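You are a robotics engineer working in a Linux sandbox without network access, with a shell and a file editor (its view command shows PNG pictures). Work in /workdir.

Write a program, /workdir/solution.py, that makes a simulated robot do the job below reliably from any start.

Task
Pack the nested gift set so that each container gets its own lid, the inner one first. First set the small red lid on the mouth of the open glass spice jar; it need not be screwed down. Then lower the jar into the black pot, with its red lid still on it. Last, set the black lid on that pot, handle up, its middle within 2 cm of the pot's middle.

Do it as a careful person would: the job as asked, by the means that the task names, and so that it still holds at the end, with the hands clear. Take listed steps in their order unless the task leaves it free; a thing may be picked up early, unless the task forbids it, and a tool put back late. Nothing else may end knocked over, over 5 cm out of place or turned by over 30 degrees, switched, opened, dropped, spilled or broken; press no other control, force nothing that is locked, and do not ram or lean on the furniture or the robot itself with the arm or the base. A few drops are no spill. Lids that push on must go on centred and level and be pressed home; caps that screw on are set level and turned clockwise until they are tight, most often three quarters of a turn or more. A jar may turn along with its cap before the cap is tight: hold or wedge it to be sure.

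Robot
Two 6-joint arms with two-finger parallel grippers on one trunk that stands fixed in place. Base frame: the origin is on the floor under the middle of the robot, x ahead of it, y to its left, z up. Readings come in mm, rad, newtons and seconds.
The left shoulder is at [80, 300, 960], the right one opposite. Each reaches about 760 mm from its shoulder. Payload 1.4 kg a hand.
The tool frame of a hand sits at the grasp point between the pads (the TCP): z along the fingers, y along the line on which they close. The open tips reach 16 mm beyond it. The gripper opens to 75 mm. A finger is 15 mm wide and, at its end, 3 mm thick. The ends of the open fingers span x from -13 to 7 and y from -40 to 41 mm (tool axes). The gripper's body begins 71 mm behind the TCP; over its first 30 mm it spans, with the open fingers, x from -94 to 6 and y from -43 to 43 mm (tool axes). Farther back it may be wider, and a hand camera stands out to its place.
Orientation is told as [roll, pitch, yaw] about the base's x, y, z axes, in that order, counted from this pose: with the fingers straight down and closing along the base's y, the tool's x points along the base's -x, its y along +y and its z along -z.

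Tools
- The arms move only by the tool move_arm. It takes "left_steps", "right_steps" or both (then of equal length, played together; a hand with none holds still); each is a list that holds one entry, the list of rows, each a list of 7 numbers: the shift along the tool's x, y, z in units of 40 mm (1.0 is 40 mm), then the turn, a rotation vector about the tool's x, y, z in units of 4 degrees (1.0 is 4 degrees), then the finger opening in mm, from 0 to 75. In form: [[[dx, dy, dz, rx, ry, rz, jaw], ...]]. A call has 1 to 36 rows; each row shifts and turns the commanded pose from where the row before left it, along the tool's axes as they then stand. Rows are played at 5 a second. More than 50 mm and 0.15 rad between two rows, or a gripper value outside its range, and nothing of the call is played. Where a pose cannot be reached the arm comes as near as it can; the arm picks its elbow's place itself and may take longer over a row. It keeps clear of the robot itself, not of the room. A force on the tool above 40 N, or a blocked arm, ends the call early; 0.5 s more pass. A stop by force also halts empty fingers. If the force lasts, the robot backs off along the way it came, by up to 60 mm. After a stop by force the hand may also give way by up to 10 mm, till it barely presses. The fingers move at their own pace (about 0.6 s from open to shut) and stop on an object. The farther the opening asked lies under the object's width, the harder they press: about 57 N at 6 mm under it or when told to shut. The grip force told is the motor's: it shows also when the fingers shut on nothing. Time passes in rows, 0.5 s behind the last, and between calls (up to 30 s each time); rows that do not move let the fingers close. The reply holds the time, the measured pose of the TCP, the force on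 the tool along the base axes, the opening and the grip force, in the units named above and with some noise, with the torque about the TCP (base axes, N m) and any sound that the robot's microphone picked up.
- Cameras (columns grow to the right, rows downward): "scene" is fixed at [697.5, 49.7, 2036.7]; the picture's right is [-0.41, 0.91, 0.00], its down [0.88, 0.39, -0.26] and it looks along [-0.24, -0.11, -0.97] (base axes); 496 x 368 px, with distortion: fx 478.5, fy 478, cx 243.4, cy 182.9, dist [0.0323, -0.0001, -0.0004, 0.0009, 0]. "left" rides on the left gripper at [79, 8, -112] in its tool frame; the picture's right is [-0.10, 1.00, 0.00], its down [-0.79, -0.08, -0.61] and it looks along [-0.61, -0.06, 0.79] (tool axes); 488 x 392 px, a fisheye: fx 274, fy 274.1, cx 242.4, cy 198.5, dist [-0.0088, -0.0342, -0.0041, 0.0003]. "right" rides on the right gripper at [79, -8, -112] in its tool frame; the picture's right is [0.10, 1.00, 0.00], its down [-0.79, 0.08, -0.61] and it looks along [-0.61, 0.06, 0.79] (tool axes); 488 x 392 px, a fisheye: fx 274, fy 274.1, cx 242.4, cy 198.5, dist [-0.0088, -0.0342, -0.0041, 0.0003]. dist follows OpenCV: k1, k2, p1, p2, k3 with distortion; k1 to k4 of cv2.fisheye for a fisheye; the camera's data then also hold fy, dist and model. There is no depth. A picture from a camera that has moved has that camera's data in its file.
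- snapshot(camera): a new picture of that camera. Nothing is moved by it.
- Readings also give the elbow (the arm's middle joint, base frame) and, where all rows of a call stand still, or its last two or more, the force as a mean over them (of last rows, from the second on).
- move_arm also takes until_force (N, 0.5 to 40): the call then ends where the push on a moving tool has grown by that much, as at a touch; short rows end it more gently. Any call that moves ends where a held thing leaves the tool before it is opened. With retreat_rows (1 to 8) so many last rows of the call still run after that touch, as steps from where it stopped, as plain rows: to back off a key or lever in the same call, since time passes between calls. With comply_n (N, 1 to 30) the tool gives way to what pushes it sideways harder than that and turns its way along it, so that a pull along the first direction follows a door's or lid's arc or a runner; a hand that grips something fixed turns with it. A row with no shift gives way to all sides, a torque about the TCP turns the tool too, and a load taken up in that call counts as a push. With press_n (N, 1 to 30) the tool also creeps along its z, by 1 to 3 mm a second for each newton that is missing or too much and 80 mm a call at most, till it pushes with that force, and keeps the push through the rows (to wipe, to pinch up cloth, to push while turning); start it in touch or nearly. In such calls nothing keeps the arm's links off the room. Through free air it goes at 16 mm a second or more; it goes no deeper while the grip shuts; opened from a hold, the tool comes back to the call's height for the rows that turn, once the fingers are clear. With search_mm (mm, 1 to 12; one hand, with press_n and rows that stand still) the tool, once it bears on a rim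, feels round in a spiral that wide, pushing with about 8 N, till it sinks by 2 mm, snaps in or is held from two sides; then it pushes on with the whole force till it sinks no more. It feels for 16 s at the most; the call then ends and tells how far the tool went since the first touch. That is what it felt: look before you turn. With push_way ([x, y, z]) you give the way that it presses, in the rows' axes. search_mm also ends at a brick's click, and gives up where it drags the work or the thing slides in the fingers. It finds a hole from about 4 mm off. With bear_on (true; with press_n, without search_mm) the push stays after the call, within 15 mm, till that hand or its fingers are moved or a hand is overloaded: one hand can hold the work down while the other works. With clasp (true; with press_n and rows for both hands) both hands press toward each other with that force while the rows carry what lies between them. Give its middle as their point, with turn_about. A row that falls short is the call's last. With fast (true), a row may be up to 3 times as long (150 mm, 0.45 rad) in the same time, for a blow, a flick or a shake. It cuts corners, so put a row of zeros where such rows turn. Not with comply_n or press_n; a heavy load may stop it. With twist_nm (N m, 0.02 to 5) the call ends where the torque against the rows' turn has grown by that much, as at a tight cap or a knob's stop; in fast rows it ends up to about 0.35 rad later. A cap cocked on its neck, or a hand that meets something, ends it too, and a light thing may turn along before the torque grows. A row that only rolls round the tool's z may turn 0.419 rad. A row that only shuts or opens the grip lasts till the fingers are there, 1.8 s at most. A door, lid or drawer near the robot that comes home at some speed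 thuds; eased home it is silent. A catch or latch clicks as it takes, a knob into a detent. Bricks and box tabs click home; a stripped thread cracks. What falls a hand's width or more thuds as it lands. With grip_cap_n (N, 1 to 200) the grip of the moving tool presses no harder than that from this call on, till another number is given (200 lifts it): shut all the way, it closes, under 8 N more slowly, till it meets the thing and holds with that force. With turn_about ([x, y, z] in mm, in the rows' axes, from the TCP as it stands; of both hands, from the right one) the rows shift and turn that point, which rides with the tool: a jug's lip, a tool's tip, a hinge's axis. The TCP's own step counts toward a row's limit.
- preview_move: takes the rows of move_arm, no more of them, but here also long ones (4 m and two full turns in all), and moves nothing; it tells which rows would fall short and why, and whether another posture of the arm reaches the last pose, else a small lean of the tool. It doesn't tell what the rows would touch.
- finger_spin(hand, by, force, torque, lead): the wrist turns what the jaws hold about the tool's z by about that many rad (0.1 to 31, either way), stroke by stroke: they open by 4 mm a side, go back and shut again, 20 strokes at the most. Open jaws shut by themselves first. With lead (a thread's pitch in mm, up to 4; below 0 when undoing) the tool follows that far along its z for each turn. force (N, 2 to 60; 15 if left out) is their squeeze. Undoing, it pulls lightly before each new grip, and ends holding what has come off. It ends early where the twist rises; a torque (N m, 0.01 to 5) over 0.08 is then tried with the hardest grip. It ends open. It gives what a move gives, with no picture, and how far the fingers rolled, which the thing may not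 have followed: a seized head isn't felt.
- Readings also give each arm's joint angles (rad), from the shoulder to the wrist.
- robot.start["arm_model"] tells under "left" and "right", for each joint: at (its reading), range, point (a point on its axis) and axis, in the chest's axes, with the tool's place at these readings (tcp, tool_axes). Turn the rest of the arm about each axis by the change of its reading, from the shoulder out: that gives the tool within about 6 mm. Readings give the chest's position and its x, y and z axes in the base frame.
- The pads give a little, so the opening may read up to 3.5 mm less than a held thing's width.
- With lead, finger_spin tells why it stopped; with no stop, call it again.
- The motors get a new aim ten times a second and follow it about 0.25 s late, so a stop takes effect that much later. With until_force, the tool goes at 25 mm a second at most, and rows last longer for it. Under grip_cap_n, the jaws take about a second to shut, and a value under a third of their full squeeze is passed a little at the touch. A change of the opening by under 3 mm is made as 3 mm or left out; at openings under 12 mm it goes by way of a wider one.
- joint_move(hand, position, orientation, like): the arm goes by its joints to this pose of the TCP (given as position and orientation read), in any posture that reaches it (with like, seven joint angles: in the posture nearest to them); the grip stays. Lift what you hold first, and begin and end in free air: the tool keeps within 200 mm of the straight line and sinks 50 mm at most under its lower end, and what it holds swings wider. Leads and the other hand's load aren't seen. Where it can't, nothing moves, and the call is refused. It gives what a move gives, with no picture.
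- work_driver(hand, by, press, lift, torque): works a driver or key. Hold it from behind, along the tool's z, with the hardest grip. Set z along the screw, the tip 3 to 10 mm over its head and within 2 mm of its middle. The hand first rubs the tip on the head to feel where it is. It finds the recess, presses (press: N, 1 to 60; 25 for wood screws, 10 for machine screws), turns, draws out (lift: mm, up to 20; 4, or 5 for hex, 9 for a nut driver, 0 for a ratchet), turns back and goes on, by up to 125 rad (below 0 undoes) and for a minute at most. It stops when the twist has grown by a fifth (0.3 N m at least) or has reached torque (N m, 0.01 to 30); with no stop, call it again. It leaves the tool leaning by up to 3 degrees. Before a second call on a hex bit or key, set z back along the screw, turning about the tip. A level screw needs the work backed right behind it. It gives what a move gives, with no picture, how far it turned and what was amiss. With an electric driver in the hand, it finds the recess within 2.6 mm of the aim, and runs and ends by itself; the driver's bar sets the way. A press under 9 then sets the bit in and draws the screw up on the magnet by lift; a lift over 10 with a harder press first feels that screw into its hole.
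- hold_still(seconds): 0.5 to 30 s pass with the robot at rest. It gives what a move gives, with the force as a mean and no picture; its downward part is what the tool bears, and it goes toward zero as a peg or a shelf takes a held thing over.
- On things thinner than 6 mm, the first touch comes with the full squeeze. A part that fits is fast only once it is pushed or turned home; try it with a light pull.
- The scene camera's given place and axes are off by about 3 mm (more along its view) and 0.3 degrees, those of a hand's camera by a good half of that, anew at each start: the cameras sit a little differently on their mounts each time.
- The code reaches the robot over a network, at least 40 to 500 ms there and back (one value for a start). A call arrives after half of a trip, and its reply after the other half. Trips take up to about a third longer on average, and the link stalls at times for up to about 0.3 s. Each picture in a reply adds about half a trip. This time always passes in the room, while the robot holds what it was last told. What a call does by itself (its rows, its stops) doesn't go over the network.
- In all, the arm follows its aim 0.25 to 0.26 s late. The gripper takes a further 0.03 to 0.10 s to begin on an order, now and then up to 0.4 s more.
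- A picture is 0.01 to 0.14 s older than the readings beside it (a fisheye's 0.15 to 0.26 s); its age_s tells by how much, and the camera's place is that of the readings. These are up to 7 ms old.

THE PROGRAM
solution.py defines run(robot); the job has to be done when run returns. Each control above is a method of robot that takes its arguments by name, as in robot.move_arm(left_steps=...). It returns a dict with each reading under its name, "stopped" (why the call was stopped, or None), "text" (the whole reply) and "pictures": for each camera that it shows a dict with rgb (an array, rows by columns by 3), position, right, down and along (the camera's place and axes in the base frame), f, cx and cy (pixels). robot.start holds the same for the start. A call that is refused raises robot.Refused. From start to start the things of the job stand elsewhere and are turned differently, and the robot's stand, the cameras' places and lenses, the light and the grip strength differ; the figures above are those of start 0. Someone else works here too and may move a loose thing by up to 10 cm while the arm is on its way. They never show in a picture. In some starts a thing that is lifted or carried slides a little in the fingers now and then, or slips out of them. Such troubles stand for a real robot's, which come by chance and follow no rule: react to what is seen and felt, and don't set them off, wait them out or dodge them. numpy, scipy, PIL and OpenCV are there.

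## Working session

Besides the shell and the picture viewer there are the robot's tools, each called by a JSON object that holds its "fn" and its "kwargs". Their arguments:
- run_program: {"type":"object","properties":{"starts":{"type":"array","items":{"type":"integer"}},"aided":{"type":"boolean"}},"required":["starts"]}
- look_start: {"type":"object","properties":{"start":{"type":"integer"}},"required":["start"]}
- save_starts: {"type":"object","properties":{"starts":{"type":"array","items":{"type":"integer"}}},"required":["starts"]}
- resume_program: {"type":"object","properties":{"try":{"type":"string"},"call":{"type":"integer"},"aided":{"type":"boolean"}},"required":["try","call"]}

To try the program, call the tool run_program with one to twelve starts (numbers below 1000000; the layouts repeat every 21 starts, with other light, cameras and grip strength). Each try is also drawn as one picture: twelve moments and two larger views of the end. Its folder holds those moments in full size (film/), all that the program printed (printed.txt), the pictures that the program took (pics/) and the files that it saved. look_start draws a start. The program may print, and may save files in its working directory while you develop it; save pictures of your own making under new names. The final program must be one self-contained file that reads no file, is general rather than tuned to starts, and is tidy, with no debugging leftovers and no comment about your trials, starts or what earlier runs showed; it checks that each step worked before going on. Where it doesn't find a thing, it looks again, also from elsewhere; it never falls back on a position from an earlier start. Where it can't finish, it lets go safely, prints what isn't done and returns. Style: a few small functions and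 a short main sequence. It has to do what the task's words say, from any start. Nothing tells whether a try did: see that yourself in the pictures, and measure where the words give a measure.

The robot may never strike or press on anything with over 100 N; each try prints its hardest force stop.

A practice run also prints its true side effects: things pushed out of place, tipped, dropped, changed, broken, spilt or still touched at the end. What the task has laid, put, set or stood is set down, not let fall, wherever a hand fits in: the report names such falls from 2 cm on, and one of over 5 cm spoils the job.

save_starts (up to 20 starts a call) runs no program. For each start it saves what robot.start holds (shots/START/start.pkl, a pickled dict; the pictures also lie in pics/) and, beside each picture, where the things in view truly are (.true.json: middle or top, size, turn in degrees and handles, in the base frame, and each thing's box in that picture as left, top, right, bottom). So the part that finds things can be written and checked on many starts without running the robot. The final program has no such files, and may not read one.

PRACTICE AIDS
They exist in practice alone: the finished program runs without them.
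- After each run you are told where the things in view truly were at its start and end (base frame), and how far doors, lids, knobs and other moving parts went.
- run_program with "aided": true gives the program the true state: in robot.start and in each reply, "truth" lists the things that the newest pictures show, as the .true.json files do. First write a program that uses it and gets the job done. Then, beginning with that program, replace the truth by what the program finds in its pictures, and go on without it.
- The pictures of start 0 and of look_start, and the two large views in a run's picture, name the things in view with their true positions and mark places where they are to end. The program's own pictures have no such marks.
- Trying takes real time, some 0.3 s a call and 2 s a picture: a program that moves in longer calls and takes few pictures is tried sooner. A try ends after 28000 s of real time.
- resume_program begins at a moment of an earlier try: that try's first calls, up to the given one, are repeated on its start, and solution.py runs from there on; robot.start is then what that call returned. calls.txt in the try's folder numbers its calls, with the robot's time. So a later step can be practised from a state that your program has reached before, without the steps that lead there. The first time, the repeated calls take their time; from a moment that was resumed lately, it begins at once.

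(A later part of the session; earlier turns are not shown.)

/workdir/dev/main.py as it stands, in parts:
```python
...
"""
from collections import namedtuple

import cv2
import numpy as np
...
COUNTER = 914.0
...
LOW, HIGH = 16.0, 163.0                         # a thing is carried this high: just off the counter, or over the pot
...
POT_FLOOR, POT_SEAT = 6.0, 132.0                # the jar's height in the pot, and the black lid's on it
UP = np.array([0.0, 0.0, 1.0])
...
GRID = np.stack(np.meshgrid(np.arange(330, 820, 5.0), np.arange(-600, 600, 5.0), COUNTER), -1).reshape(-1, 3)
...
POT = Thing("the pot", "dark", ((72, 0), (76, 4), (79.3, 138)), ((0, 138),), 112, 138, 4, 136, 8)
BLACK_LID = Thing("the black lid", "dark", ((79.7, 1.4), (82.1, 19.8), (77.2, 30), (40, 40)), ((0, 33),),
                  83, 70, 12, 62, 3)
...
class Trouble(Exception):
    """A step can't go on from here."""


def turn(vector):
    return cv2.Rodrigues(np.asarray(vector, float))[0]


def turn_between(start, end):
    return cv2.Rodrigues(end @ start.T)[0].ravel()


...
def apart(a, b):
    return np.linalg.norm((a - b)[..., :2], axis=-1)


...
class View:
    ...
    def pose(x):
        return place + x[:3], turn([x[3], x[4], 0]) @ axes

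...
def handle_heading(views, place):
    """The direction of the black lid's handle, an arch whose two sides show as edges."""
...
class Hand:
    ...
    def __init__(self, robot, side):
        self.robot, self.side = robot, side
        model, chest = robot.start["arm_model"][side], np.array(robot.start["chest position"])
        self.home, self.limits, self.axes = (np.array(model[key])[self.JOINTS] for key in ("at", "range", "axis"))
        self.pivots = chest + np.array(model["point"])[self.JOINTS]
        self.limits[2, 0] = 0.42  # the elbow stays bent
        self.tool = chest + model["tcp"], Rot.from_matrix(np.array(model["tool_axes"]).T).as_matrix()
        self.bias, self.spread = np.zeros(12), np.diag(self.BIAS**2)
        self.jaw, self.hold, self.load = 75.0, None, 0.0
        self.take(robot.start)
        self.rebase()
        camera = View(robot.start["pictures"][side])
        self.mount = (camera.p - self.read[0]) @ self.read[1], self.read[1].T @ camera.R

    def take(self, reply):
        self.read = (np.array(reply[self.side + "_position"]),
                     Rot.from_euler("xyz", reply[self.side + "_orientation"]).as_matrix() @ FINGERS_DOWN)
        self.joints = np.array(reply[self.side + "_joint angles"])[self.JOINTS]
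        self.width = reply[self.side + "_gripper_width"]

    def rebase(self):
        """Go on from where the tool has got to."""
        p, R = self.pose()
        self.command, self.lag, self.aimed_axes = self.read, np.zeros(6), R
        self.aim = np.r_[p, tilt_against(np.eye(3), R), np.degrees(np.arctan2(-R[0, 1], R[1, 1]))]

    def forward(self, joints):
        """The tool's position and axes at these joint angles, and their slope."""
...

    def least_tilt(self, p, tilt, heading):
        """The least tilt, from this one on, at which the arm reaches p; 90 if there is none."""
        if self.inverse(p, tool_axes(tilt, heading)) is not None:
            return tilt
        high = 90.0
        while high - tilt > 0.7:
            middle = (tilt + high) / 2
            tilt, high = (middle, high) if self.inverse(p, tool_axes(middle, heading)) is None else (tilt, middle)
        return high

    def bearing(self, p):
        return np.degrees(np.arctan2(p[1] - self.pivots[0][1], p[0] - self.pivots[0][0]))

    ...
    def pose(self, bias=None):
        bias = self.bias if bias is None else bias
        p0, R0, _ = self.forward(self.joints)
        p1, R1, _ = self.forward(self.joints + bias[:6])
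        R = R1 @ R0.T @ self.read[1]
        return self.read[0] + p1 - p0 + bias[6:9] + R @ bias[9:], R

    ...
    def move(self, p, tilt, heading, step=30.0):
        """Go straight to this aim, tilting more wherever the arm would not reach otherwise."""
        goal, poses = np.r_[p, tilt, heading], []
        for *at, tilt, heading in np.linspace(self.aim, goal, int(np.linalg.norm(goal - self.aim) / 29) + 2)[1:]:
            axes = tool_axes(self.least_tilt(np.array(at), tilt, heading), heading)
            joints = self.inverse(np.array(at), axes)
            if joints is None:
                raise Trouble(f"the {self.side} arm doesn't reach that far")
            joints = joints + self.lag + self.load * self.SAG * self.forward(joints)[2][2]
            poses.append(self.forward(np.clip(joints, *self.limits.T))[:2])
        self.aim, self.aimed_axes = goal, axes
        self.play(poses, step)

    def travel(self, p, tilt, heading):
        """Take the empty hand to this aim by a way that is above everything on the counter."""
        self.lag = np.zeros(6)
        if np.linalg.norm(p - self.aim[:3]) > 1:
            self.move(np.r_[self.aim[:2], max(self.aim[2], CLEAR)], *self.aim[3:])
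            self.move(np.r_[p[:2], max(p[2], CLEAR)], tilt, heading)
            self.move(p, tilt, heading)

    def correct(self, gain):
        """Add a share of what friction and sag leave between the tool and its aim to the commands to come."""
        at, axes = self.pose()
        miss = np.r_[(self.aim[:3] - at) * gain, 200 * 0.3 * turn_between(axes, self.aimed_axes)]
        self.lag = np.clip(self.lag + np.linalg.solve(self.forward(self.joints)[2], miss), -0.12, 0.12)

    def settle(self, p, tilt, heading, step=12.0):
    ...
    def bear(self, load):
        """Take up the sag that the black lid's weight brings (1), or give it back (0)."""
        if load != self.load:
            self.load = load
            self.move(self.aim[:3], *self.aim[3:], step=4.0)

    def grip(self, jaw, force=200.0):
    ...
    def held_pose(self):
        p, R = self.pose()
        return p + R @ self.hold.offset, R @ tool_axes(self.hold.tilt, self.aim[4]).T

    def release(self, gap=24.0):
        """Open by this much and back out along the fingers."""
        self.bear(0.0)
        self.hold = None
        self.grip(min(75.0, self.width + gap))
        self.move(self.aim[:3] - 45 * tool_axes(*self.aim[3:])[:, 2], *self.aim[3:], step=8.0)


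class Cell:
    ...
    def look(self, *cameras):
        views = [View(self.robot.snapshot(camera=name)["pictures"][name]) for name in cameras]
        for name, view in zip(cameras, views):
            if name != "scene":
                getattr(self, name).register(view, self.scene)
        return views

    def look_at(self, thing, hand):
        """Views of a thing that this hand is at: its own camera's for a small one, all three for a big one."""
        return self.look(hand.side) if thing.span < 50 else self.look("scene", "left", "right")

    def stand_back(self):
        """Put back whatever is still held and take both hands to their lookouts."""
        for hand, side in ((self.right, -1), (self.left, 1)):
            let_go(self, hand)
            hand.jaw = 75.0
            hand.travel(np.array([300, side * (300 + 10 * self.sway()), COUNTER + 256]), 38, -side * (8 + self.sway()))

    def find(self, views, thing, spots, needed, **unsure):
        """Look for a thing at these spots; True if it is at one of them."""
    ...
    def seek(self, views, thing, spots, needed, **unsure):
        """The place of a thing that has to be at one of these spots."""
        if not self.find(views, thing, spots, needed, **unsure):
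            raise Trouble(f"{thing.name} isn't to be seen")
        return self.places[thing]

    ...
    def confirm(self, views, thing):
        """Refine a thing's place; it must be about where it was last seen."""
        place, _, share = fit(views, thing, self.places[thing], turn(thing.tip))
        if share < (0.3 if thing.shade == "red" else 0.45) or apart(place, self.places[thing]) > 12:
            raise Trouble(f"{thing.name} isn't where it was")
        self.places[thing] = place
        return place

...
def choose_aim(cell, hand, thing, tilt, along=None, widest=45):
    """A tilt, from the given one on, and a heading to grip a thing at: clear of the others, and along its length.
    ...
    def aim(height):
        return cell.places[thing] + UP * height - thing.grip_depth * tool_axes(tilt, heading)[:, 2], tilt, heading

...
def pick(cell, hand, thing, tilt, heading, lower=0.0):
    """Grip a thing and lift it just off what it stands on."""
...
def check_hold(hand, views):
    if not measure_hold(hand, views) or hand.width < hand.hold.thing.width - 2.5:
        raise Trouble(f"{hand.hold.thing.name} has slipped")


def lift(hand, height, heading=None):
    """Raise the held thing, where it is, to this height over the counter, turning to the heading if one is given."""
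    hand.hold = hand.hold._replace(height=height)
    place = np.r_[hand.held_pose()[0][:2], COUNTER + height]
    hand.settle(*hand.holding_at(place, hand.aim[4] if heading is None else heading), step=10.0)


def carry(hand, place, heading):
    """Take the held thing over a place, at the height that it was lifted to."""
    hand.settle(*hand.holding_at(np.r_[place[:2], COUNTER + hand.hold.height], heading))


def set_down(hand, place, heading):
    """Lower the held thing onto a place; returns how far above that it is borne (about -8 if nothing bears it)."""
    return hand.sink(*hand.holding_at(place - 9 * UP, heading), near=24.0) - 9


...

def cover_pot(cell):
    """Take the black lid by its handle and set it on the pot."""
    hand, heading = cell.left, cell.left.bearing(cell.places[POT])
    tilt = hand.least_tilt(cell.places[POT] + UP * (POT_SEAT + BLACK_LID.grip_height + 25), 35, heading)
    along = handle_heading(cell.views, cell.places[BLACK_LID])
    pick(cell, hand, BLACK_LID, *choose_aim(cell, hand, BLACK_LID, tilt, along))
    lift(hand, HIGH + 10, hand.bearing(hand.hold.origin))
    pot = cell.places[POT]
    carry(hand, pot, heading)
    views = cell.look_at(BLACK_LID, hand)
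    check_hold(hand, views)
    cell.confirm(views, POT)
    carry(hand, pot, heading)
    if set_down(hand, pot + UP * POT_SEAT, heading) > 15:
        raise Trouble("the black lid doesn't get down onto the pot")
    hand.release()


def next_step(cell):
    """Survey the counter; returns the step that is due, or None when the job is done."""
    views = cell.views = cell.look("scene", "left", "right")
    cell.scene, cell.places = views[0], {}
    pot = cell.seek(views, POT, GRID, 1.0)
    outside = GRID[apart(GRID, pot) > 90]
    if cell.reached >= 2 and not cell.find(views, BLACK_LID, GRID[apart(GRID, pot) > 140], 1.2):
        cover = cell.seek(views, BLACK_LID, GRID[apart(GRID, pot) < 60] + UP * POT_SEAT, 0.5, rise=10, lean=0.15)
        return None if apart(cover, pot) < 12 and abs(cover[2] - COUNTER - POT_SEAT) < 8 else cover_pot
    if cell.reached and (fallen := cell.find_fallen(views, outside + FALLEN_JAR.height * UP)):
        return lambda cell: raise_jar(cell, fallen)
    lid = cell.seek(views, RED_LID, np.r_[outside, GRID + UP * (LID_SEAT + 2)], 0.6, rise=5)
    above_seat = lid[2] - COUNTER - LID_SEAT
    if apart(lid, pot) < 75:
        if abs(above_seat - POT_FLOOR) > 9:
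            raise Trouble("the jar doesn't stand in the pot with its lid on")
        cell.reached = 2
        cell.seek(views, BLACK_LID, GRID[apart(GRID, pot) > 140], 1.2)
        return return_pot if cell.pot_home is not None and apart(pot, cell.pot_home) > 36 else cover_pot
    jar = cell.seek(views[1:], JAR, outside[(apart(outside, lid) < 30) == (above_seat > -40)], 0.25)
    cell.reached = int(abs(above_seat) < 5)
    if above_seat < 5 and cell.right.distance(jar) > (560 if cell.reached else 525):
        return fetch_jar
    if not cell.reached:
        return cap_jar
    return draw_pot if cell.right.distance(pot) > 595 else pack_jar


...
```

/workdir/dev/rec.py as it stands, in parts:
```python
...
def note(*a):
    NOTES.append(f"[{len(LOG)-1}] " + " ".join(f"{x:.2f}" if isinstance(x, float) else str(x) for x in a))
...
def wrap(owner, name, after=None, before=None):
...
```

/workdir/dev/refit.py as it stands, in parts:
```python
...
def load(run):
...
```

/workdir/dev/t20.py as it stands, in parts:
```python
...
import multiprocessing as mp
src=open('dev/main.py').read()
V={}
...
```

```bash
cd /workdir; for s in 219 215; do cat runs/040_start$s/notes.txt | grep -E "cmd-read|q-read|STOP|settle|\] d " | cut -c1-300 | sed 's/joints \[.*//' | tail -n 75 | paste -sd' ' | sed 's/ \[[0-9]*\]     cmd/\n cmd/g' | tr -s ' '; echo; done
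```

```text
[18] settle left [ 551.2 264.7 1007.3] [67.7 21. ] miss [-1.4 -0.6 -0.4] [-0.2 0.2 0.2] tilt 67.66 lag [-1.1 5.6 -6.5 -2.2 -1.1 -2.6] 
 cmd-read [ 8.9 -0.8 24.9] 26.46 [-1.3 -5.5 0.5] 
 cmd-read [10.9 -0.8 44.3] 45.59 [-1.7 -7.7 0.6] 
 cmd-read [11.9 -0.7 46.6] 48.13 [-1.8 -8.5 0.9] 
 cmd-read [11.7 0.7 47.6] 49.00 [-1.7 -8.7 1.1] 
 cmd-read [11.6 0.4 49.3] 50.69 [-2. -9.2 1. ] 
 cmd-read [11.4 0.3 49.5] 50.80 [-2. -9.3 1.1] [49] settle left [553.7 265.5 994.4] [67.7 21. ] miss [-0.2 0.1 -1.2] [ 0.3 1.2 -0.2] tilt 67.67 lag [ -2.1 -15.6 -19.9 6.4 1.1 -2.5] 
 cmd-read [ 3.6 0.6 40.8] 40.98 [-0.5 -7.4 -0.4] 
 cmd-read [ 5.1 -0.9 36.6] 36.99 [-0.2 -7.3 -0.1] 
 cmd-read [ 5.8 -0.8 35. ] 35.54 [-0.4 -7.5 -0.1] 
 cmd-read [ 6.5 -1.4 38. ] 38.60 [-0.4 -7.8 -0.1] [56] settle left [ 555.2 266.7 1178.8] [64.9 -4.1] miss [-1.3 0.8 -0.9] [-0.1 -0.2 0.1] tilt 64.86 lag [ 1.2 -7.4 23.9 -28.1 0.5 -3.3] 
 cmd-read [-1.1 -3.9 49.2] 49.39 [-5.3 -7.2 -0.6] [57] d [ 0. 0. 0. -8. 0. 0.]
 cmd-read [-1.6 -3.7 52.8] 52.97 [-5.6 -7.6 -0.7] [58] q-read [ 5.9 -31.4 -10.3 -122.3 -5.9 -4.7]
 cmd-read [-2.5 -3.2 51.4] 51.58 [-5.5 -7.3 -0.7] [59] q-read [ 5.9 -31.4 -10.3 -117.3 -5.9 -2.7]
 cmd-read [-4.7 -1. 58. ] 58.22 [-5.7 -7.4 -0.6] [60] q-read [ 3.9 -34.4 -31.3 -97.3 -5.9 -0.7] [61] STOP stopped in row 1 (left hand): the arm was blocked; the commanded pose is now the measured one clock: 98.1 | left_position: [561.8, -72.0, 1154.6] | left_orientation: [0.037, -1.237, -0.614] | left_contact_force: [0.5, -0.7, -1.2] | left_ft_torque: [-0.05, -0.04, 0.0] | left_gripper_width: 
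 cmd-read [ 0.6 -6. 96.5] 96.71 [-10.5 -13.7 -0.6] 

[66] d [ 0. -3. 0. 0. 0. 0.]
 cmd-read [ 0.7 -3.1 44.3] 44.46 [-5. -6.2 -0.1] [67] q-read [ 3.9 -27.8 -35.3 -76.8 3. 2.2]
 cmd-read [ 1. -2.3 47.1] 47.20 [-5.3 -6.6 -0. ] [68] q-read [ 1.9 -30.8 -35.3 -81.8 1. 2.2]
 cmd-read [ 1.3 -2.4 44.4] 44.51 [-5.1 -6.3 -0. ] [69] q-read [ 1.9 -33.8 -22.3 -87.8 1. 0.2]
 cmd-read [ 0.7 -2. 47.7] 47.76 [-5.4 -6.7 -0.1] [70] q-read [ 3.9 -36.8 -24.3 -88.8 1. 2.2]
 cmd-read [ 0.4 -1.5 48.9] 48.92 [-5.5 -6.8 -0.1] [71] q-read [ 1.9 -39.8 -24.3 -88.8 1. 2.2]
 cmd-read [-0.8 -0.7 51.1] 51.09 [-5.5 -6.9 -0.1] [72] q-read [ 3.9 -35.8 -40.3 -76.8 1. 0.2]
 cmd-read [-0.3 -0.9 50.7] 50.67 [-5.6 -7. 0. ] [73] q-read [ 1.9 -38.8 -31.3 -83.8 1. 0.2]
 cmd-read [-0.9 -0.7 50.9] 50.95 [-5.5 -7. -0. ] [74] q-read [ 3.9 -41.8 -28.3 -87.8 1. 0.2]
 cmd-read [-0.3 -0.4 50.5] 50.51 [-5.5 -6.9 -0.1] [75] q-read [ 1.9 -36.8 -38.3 -80.8 1. 0.2]
 cmd-read [-0.7 -0.5 51.3] 51.29 [-5.7 -7.1 -0. ] [76] q-read [ 1.9 -39.8 -33.3 -85.8 1. 0.2]
 cmd-read [-1.6 -0.5 51.8] 51.88 [-5.6 -7. -0.1] [77] q-read [ 3.9 -42.8 -31.3 -85.8 1. 2.2]
 cmd-read [-2.1 0.4 53.3] 53.36 [-5.8 -7.1 -0.1] [78] q-read [ 1.9 -45.8 -29.3 -85.8 1. 0.2]
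 cmd-read [-1.4 0.3 52.7] 52.70 [-5.7 -7. -0.1] [79] q-read [ 1.9 -39.8 -38.3 -80.8 1. 2.2]
 cmd-read [-2.2 0.4 53.4] 53.48 [-5.8 -7.2 -0.1] [80] q-read [ 1.9 -40.8 -38.3 -81.8 1. 2.2] [80] d [ 0. -3. 0. -4. 0. 0.]
 cmd-read [-2.3 0.3 54.8] 54.81 [-6. -7.4 -0.1] [81] q-read [ 1.9 -43.8 -35.3 -85.8 1. 2.2]
 cmd-read [-0.9 0.3 52.7] 52.70 [-5.9 -7.4 -0.1] [82] q-read [ 1.9 -41.8 -29.3 -91.8 -1. 0.2]
 cmd-read [-1.5 -0.6 50.1] 50.15 [-5.3 -6.8 -0.1] [83] q-read [ 3.9 -25.8 -54.3 -71.8 1. 0.2]
 cmd-read [-0.7 -0.9 49.9] 49.87 [-5.5 -7. -0.1] [84] q-read [ 3.9 -29.8 -42.3 -82.8 1. 0.2]
 cmd-read [ 0.4 -1.9 45.6] 45.62 [-5.4 -6.7 -0.2] [85] q-read [ 1.9 -32.8 -17.3 -98.8 1. 0.2]
 cmd-read [-1.6 -0.8 48.3] 48.35 [-5.4 -6.8 -0.2] [86] q-read [ 3.9 -35.8 -28.3 -90.8 1. 0.2]
 cmd-read [-1.5 -0.4 50.6] 50.58 [-5.7 -7.1 -0.1] [87] q-read [ 1.9 -37.8 -26.3 -95.8 1. 0.2]
 cmd-read [-1.4 0. 50.8] 50.81 [-5.7 -7.1 -0.1] [88] q-read [ 1.9 -36.8 -31.3 -92.8 -1. 0.2]
 cmd-read [-2. 1.3 54.4] 54.48 [-6. -7.4 -0. ] [89] q-read [ -0.1 -34.8 -45.3 -86.8 -1. 0.2]
 cmd-read [-1.9 1. 53.9] 53.91 [-5.9 -7.4 -0.1] [90] q-read [ -0.1 -35.8 -36.3 -92.8 -1. -1.8]
 cmd-read [-2.6 1.6 54.4] 54.49 [-5.9 -7.4 -0.1] [91] q-read [ -0.1 -31.8 -49.3 -83.8 -1. 0.2]
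 cmd-read [-1.9 -0.6 47.5] 47.59 [-5.2 -6.6 -0.1] [92] q-read [ 3.9 -19.8 -52.3 -74.8 1. -1.8]
 cmd-read [-1.6 -0.2 50.1] 50.12 [-5.6 -7.1 -0.1] [93] q-read [ 1.9 -23.8 -49.3 -85.8 -1. 0.2]
 cmd-read [-2.1 0.6 52. ] 52.08 [-5.7 -7.1 -0.1] [94] q-read [ 1.9 -25.8 -50.3 -82.8 -1. 0.2] [94] d [ 0. -2. -4. -4. 0. 0.]
 cmd-read [-2.4 -1.1 47.6] 47.65 [-5.4 -6.8 -0.3] [95] q-read [ 5.9 -25.8 -37.3 -89.8 1. 0.2]
 cmd-read [-2.1 0.2 51.8] 51.87 [-5.9 -7.4 -0.2] [96] q-read [ 1.9 -29.8 -39.3 -95.8 -1. 0.2]
 cmd-read [-2. 1.2 52. ] 52.03 [-5.8 -7.4 -0.2] [97] q-read [ -0.1 -29.8 -40.3 -94.8 -2. -1.8]
 cmd-read [-2.9 1.3 51.6] 51.73 [-5.7 -7.3 -0.2] [98] q-read [ 1.9 -29.8 -38.3 -94.8 -1. -1.8]
 cmd-read [-4.4 1.1 52.4] 52.58 [-5.8 -7.3 -0.2] [99] q-read [ 3.9 -31.8 -39.3 -91.8 1. -1.8]
 cmd-read [-2.3 0.3 49.6] 49.69 [-5.8 -7.3 -0.2] [100] q-read [ 1.9 -30.8 -25.3 -106.8 -1. -1.8]
 cmd-read [-3.2 1.3 48.8] 48.91 [-5.7 -7.1 -0.2] [101] q-read [ 1.9 -33.8 -21.3 -103.8 -1. 0.2] [102] STOP stopped in row 1 (left hand): the arm was blocked; the commanded pose is now the measured one clock: 130.9 | left_position: [477.0, -19.8, 1226.1] | left_orientation: [0.152, -1.14, -0.794] | left_contact_force: [0.7, -1.0, -2.1] | left_ft_torque: [0.01, -0.01, 0.04] | left_gripper_width:
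 cmd-read [ 0.2 -1.3 90.9] 90.95 [-10.7 -13.7 -0.1] 
```

```bash
cd /workdir; cp dev/main.py dev/main_v7.py; python - <<'E'
s=open('dev/main.py').read()
def rep(a,b):
    global s
    assert s.count(a)==1,(a,s.count(a))
    s=s.replace(a,b)
rep('''from collections import namedtuple
''','''from collections import namedtuple
from contextlib import suppress
''')
rep('''    """A step can't go on from here."""

''','''    """A step can't go on from here."""


class Stalled(Trouble):
    """The arm has halted under its load, and may have let it sink a little."""

''')
rep('''        self.take(robot.start)
        self.rebase()
''','''        self.take(robot.start)
        self.command = self.read
        self.aim_here()
''')
rep('''    def rebase(self):
        """Go on from where the tool has got to."""
        p, R = self.pose()
        self.command, self.lag, self.aimed_axes = self.read, np.zeros(6), R
''','''    def aim_here(self):
        """Go on from where the tool has got to."""
        p, R = self.pose()
        self.lag, self.aimed_axes = np.zeros(6), R
''')
rep('''    def least_tilt(self, p, tilt, heading):
''','''    def command_for(self, joints):
        """The pose to command for the arm to come to these joint angles under its load."""
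        return self.forward(np.clip(joints + self.load * self.SAG * self.forward(joints)[2][2], *self.limits.T))[:2]

    def least_tilt(self, p, tilt, heading):
''')
rep('''                self.rebase()
                raise Trouble(f"the {self.side} arm stopped short ({stop})")
''','''                hanging = self.load and ("blocked" in stop or "reach" in stop)
                self.command = self.command_for(self.joints) if hanging else self.read
                self.aim_here()
                raise (Stalled if hanging else Trouble)(f"the {self.side} arm stopped short ({stop})")
''')
rep('''            joints = joints + self.lag + self.load * self.SAG * self.forward(joints)[2][2]
            poses.append(self.forward(np.clip(joints, *self.limits.T))[:2])
''','''            poses.append(self.command_for(joints + self.lag))
''')
rep('''    def correct(self, gain):
''','''    def park(self, p, tilt, heading):
        """Take the open hand to a lookout. If it rests far from its command there, a stop has shifted the command."""
        self.jaw = 75.0
        self.travel(p, tilt, heading)
        if np.linalg.norm(np.r_[self.command[0] - self.read[0], 200 * turn_between(self.read[1], self.command[1])]) > 9:
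            self.command = self.read
            self.move(p, tilt, heading)

    def correct(self, gain):
''')
rep('''        self.lag = np.clip(self.lag + np.linalg.solve(self.forward(self.joints)[2], miss), -0.12, 0.12)
''','''        lag = self.lag + np.linalg.solve(self.forward(self.joints)[2], miss)
        self.lag = lag / max(1.0, np.abs(lag).max() / 0.12)
''')
rep('''        if load != self.load:
            self.load = load
            self.move(self.aim[:3], *self.aim[3:], step=4.0)
''','''        if load < self.load:
            self.aim_here()
        if load != self.load:
            self.load = load
            self.move(self.aim[:3], *self.aim[3:], step=4.0)
''')
rep('''            hand.jaw = 75.0
            hand.travel(np.array([300, side''','''            hand.park(np.array([300, side''')
i=s.index('def cover_pot(cell):'); j=s.index('def next_step')
s=s[:i]+'''def cover_pot(cell):
    """Take the black lid by its handle and set it on the pot."""
    hand, pot = cell.left, cell.places[POT]
    heading, along = hand.bearing(pot), handle_heading(cell.views, cell.places[BLACK_LID])
    tilt = hand.least_tilt(pot + UP * (POT_SEAT + BLACK_LID.grip_height + 25), 35, heading)
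    pick(cell, hand, BLACK_LID, *choose_aim(cell, hand, BLACK_LID, tilt, along))
    for _ in range(4):
        with suppress(Stalled):
            lift(hand, HIGH + 10, hand.bearing(hand.held_pose()[0]))
            carry(hand, pot, heading)
            views = cell.look_at(BLACK_LID, hand)
            check_hold(hand, views)
            cell.confirm(views, POT)
            carry(hand, pot, heading)
            if set_down(hand, pot + UP * POT_SEAT, heading) > 15:
                break
            return hand.release()
    raise Trouble("the black lid doesn't get down onto the pot")


'''+s[j:]
open('dev/main.py','w').write(s)
E
awk 'length>120' dev/main.py
cat > dev/t_cover.py <<'E'


def next_step(cell):
    views = cell.views = cell.look("scene", "left", "right")
    cell.scene, cell.places = views[0], {}
    pot = cell.seek(views, POT, GRID, 1.0)
    cell.reached = 2
    if not cell.find(views, BLACK_LID, GRID[apart(GRID, pot) > 140], 1.2):
        cover = cell.seek(views, BLACK_LID, GRID[apart(GRID, pot) < 60] + UP * POT_SEAT, 0.5, rise=10, lean=0.15)
        return None if apart(cover, pot) < 12 and abs(cover[2] - COUNTER - POT_SEAT) < 8 else cover_pot
    return cover_pot
E
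cat >> dev/rec.py <<'E'
wrap(Hand, "park", lambda r, h, *a: note("  park", h.side, h.command[0] - h.read[0], np.degrees(turn_between(h.read[1], h.command[1]))))
E
cat dev/main.py dev/rec.py dev/t_cover.py > solution.py; python -c "import solution"
```

```text
(no output)
```

{"fn": "run_program", "kwargs": {"starts": [215,219,227,116,119,135,126,224,110,139,128,75], "aided": true}}

```text
start 215: the program ran to its end; ended at 109 s after 80 calls; force stops 0; side effects: none; picture: runs/041_start215/film.png
truly, at the start (base frame, mm): lid middle [560.0, -220.0, 923.0], turned -90.0 degrees; paprika jar middle [699.0, -269.0, 964.0], turned -116.0 degrees; black pot middle [498.0, -27.0, 983.0], turned -108.0 degrees; black pot lid middle [668.0, 270.0, 949.0], turned -16.0 degrees
truly, at the end (base frame, mm): lid middle [560.0, -220.0, 923.0], turned -90.0 degrees; paprika jar middle [699.0, -269.0, 964.0], turned -116.0 degrees; black pot middle [498.0, -27.0, 983.0], turned -108.0 degrees; black pot lid middle [499.0, -28.0, 1081.0], turned -37.0 degrees

start 219: the program ran to its end; ended at 215 s after 144 calls; force stops 0; side effects: none; picture: runs/041_start219/film.png
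truly, at the start (base frame, mm): lid middle [510.0, -270.0, 923.0], turned -90.0 degrees; paprika jar middle [605.0, -333.0, 964.0], turned 151.0 degrees; black pot middle [563.0, -70.0, 983.0], turned -167.0 degrees; black pot lid middle [549.0, 270.0, 949.0], turned -158.0 degrees
truly, at the end (base frame, mm): lid middle [510.0, -270.0, 923.0], turned -90.0 degrees; paprika jar middle [605.0, -333.0, 964.0], turned 151.0 degrees; black pot middle [563.0, -70.0, 983.0], turned -168.0 degrees; black pot lid middle [566.0, -69.0, 1085.0], turned 144.0 degrees
Trouble: the left arm stopped short (out of reach).

start 227: the program ran to its end; ended at 185 s after 179 calls; force stops 0; side effects: none; picture: runs/041_start227/film.png
truly, at the start (base frame, mm): lid middle [510.0, -170.0, 923.0], turned -90.0 degrees; paprika jar middle [625.0, -234.0, 964.0], turned 125.0 degrees; black pot middle [548.0, 20.0, 983.0], turned 124.0 degrees; black pot lid middle [485.0, 299.0, 949.0], turned -69.0 degrees
truly, at the end (base frame, mm): lid middle [510.0, -170.0, 923.0], turned -90.0 degrees; paprika jar middle [625.0, -234.0, 964.0], turned 125.0 degrees; black pot middle [548.0, 20.0, 983.0], turned 124.0 degrees; black pot lid middle [554.0, 17.0, 1086.0], turned -31.0 degrees
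Trouble: the left arm stopped short (stopped in row 1 (left hand): the held thing left the tool; the commanded pose is now the measured one).
Trouble: the left arm stopped short (stopped in row 6 (left hand): the held thing left the tool; the commanded pose is now the measured one).

start 116: the program ran to its end; ended at 116 s after 97 calls; force stops 0; side effects: none; picture: runs/041_start116/film.png
truly, at the start (base frame, mm): lid middle [560.0, -320.0, 923.0], turned -90.0 degrees; paprika jar middle [692.0, -388.0, 964.0], turned -105.0 degrees; black pot middle [472.0, -41.0, 983.0], turned 98.0 degrees; black pot lid middle [690.0, 274.0, 949.0], turned -66.0 degrees
truly, at the end (base frame, mm): lid middle [560.0, -320.0, 923.0], turned -90.0 degrees; paprika jar middle [692.0, -388.0, 964.0], turned -105.0 degrees; black pot middle [472.0, -41.0, 983.0], turned 98.0 degrees; black pot lid middle [470.0, -41.0, 1081.0], turned -40.0 degrees

start 119: the program ran to its end; ended at 94 s after 89 calls; force stops 0; side effects: none; picture: runs/041_start119/film.png
truly, at the start (base frame, mm): lid middle [560.0, -270.0, 923.0], turned -90.0 degrees; paprika jar middle [737.0, -302.0, 964.0], turned -53.0 degrees; black pot middle [515.0, -59.0, 983.0], turned 99.0 degrees; black pot lid middle [652.0, 264.0, 949.0], turned 131.0 degrees
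truly, at the end (base frame, mm): lid middle [560.0, -270.0, 923.0], turned -90.0 degrees; paprika jar middle [737.0, -302.0, 964.0], turned -53.0 degrees; black pot middle [515.0, -59.0, 983.0], turned 99.0 degrees; black pot lid middle [516.0, -59.0, 1084.0], turned 141.0 degrees

start 135: the program ran to its end; ended at 304 s after 262 calls; force stops 0; side effects: none; picture: runs/041_start135/film.png
truly, at the start (base frame, mm): lid middle [510.0, -270.0, 923.0], turned -90.0 degrees; paprika jar middle [605.0, -333.0, 964.0], turned 151.0 degrees; black pot middle [563.0, -70.0, 983.0], turned -167.0 degrees; black pot lid middle [549.0, 270.0, 949.0], turned -158.0 degrees
truly, at the end (base frame, mm): lid middle [510.0, -270.0, 923.0], turned -90.0 degrees; paprika jar middle [605.0, -333.0, 964.0], turned 151.0 degrees; black pot middle [562.0, -70.0, 983.0], turned -168.0 degrees; black pot lid middle [560.0, -69.0, 1081.0], turned 144.0 degrees
Trouble: the black lid doesn't get down onto the pot.

start 126: the program ran to its end; ended at 133 s after 97 calls; force stops 0; side effects: none; picture: runs/041_start126/film.png
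truly, at the start (base frame, mm): lid middle [510.0, -270.0, 923.0], turned -90.0 degrees; paprika jar middle [660.0, -295.0, 964.0], turned 3.0 degrees; black pot middle [596.0, 0.0, 983.0], turned 175.0 degrees; black pot lid middle [570.0, 275.0, 949.0], turned -20.0 degrees
truly, at the end (base frame, mm): lid middle [510.0, -270.0, 923.0], turned -90.0 degrees; paprika jar middle [660.0, -295.0, 964.0], turned 3.0 degrees; black pot middle [596.0, 0.0, 983.0], turned 175.0 degrees; black pot lid middle [594.0, 1.0, 1081.0], turned -29.0 degrees

start 224: the program ran to its end; ended at 93 s after 89 calls; force stops 0; side effects: none; picture: runs/041_start224/film.png
truly, at the start (base frame, mm): lid middle [560.0, -270.0, 923.0], turned -90.0 degrees; paprika jar middle [737.0, -302.0, 964.0], turned -53.0 degrees; black pot middle [515.0, -59.0, 983.0], turned 99.0 degrees; black pot lid middle [652.0, 264.0, 949.0], turned 131.0 degrees
truly, at the end (base frame, mm): lid middle [560.0, -270.0, 923.0], turned -90.0 degrees; paprika jar middle [737.0, -302.0, 964.0], turned -53.0 degrees; black pot middle [515.0, -59.0, 983.0], turned 99.0 degrees; black pot lid middle [516.0, -59.0, 1084.0], turned 142.0 degrees

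start 110: the program ran to its end; ended at 100 s after 91 calls; force stops 0; side effects: none; picture: runs/041_start110/film.png
truly, at the start (base frame, mm): lid middle [560.0, -220.0, 923.0], turned -90.0 degrees; paprika jar middle [699.0, -269.0, 964.0], turned -116.0 degrees; black pot middle [498.0, -27.0, 983.0], turned -108.0 degrees; black pot lid middle [668.0, 270.0, 949.0], turned -16.0 degrees
truly, at the end (base frame, mm): lid middle [560.0, -220.0, 923.0], turned -90.0 degrees; paprika jar middle [699.0, -269.0, 964.0], turned -116.0 degrees; black pot middle [498.0, -27.0, 983.0], turned -108.0 degrees; black pot lid middle [497.0, -27.0, 1081.0], turned -36.0 degrees

start 139: the program ran to its end; ended at 114 s after 88 calls; force stops 0; side effects: none; picture: runs/041_start139/film.png
truly, at the start (base frame, mm): lid middle [510.0, -270.0, 923.0], turned -90.0 degrees; paprika jar middle [693.0, -126.0, 964.0], turned -176.0 degrees; black pot middle [448.0, -115.0, 983.0], turned -64.0 degrees; black pot lid middle [507.0, 226.0, 949.0], turned 161.0 degrees
truly, at the end (base frame, mm): lid middle [510.0, -270.0, 923.0], turned -90.0 degrees; paprika jar middle [693.0, -126.0, 964.0], turned -176.0 degrees; black pot middle [448.0, -115.0, 983.0], turned -64.0 degrees; black pot lid middle [445.0, -115.0, 1085.0], turned 133.0 degrees

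start 128: the program ran to its end; ended at 90 s after 93 calls; force stops 0; side effects: none; picture: runs/041_start128/film.png
truly, at the start (base frame, mm): lid middle [510.0, -270.0, 923.0], turned -90.0 degrees; paprika jar middle [650.0, -195.0, 964.0], turned -142.0 degrees; black pot middle [465.0, -69.0, 983.0], turned 127.0 degrees; black pot lid middle [431.0, 226.0, 949.0], turned -135.0 degrees
truly, at the end (base frame, mm): lid middle [510.0, -270.0, 923.0], turned -90.0 degrees; paprika jar middle [650.0, -195.0, 964.0], turned -142.0 degrees; black pot middle [465.0, -69.0, 983.0], turned 127.0 degrees; black pot lid middle [466.0, -68.0, 1084.0], turned 136.0 degrees

start 75: the program ran to its end; ended at 241 s after 184 calls; force stops 0; side effects: none; picture: runs/041_start75/film.png
truly, at the start (base frame, mm): lid middle [560.0, -270.0, 923.0], turned -90.0 degrees; paprika jar middle [667.0, -164.0, 964.0], turned 34.0 degrees; black pot middle [473.0, -84.0, 983.0], turned -69.0 degrees; black pot lid middle [645.0, 254.0, 949.0], turned 67.0 degrees
truly, at the end (base frame, mm): lid middle [560.0, -270.0, 923.0], turned -90.0 degrees; paprika jar middle [667.0, -164.0, 964.0], turned 34.0 degrees; black pot middle [473.0, -84.0, 983.0], turned -69.0 degrees; black pot lid middle [470.0, -86.0, 1085.0], turned -43.0 degrees
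Trouble: the left arm stopped short (stopped in row 7 (left hand): the held thing left the tool; the commanded pose is now the measured one).
Trouble: the left arm stopped short (stopped in row 7 (left hand): the held thing left the tool; the commanded pose is now the measured one).
```

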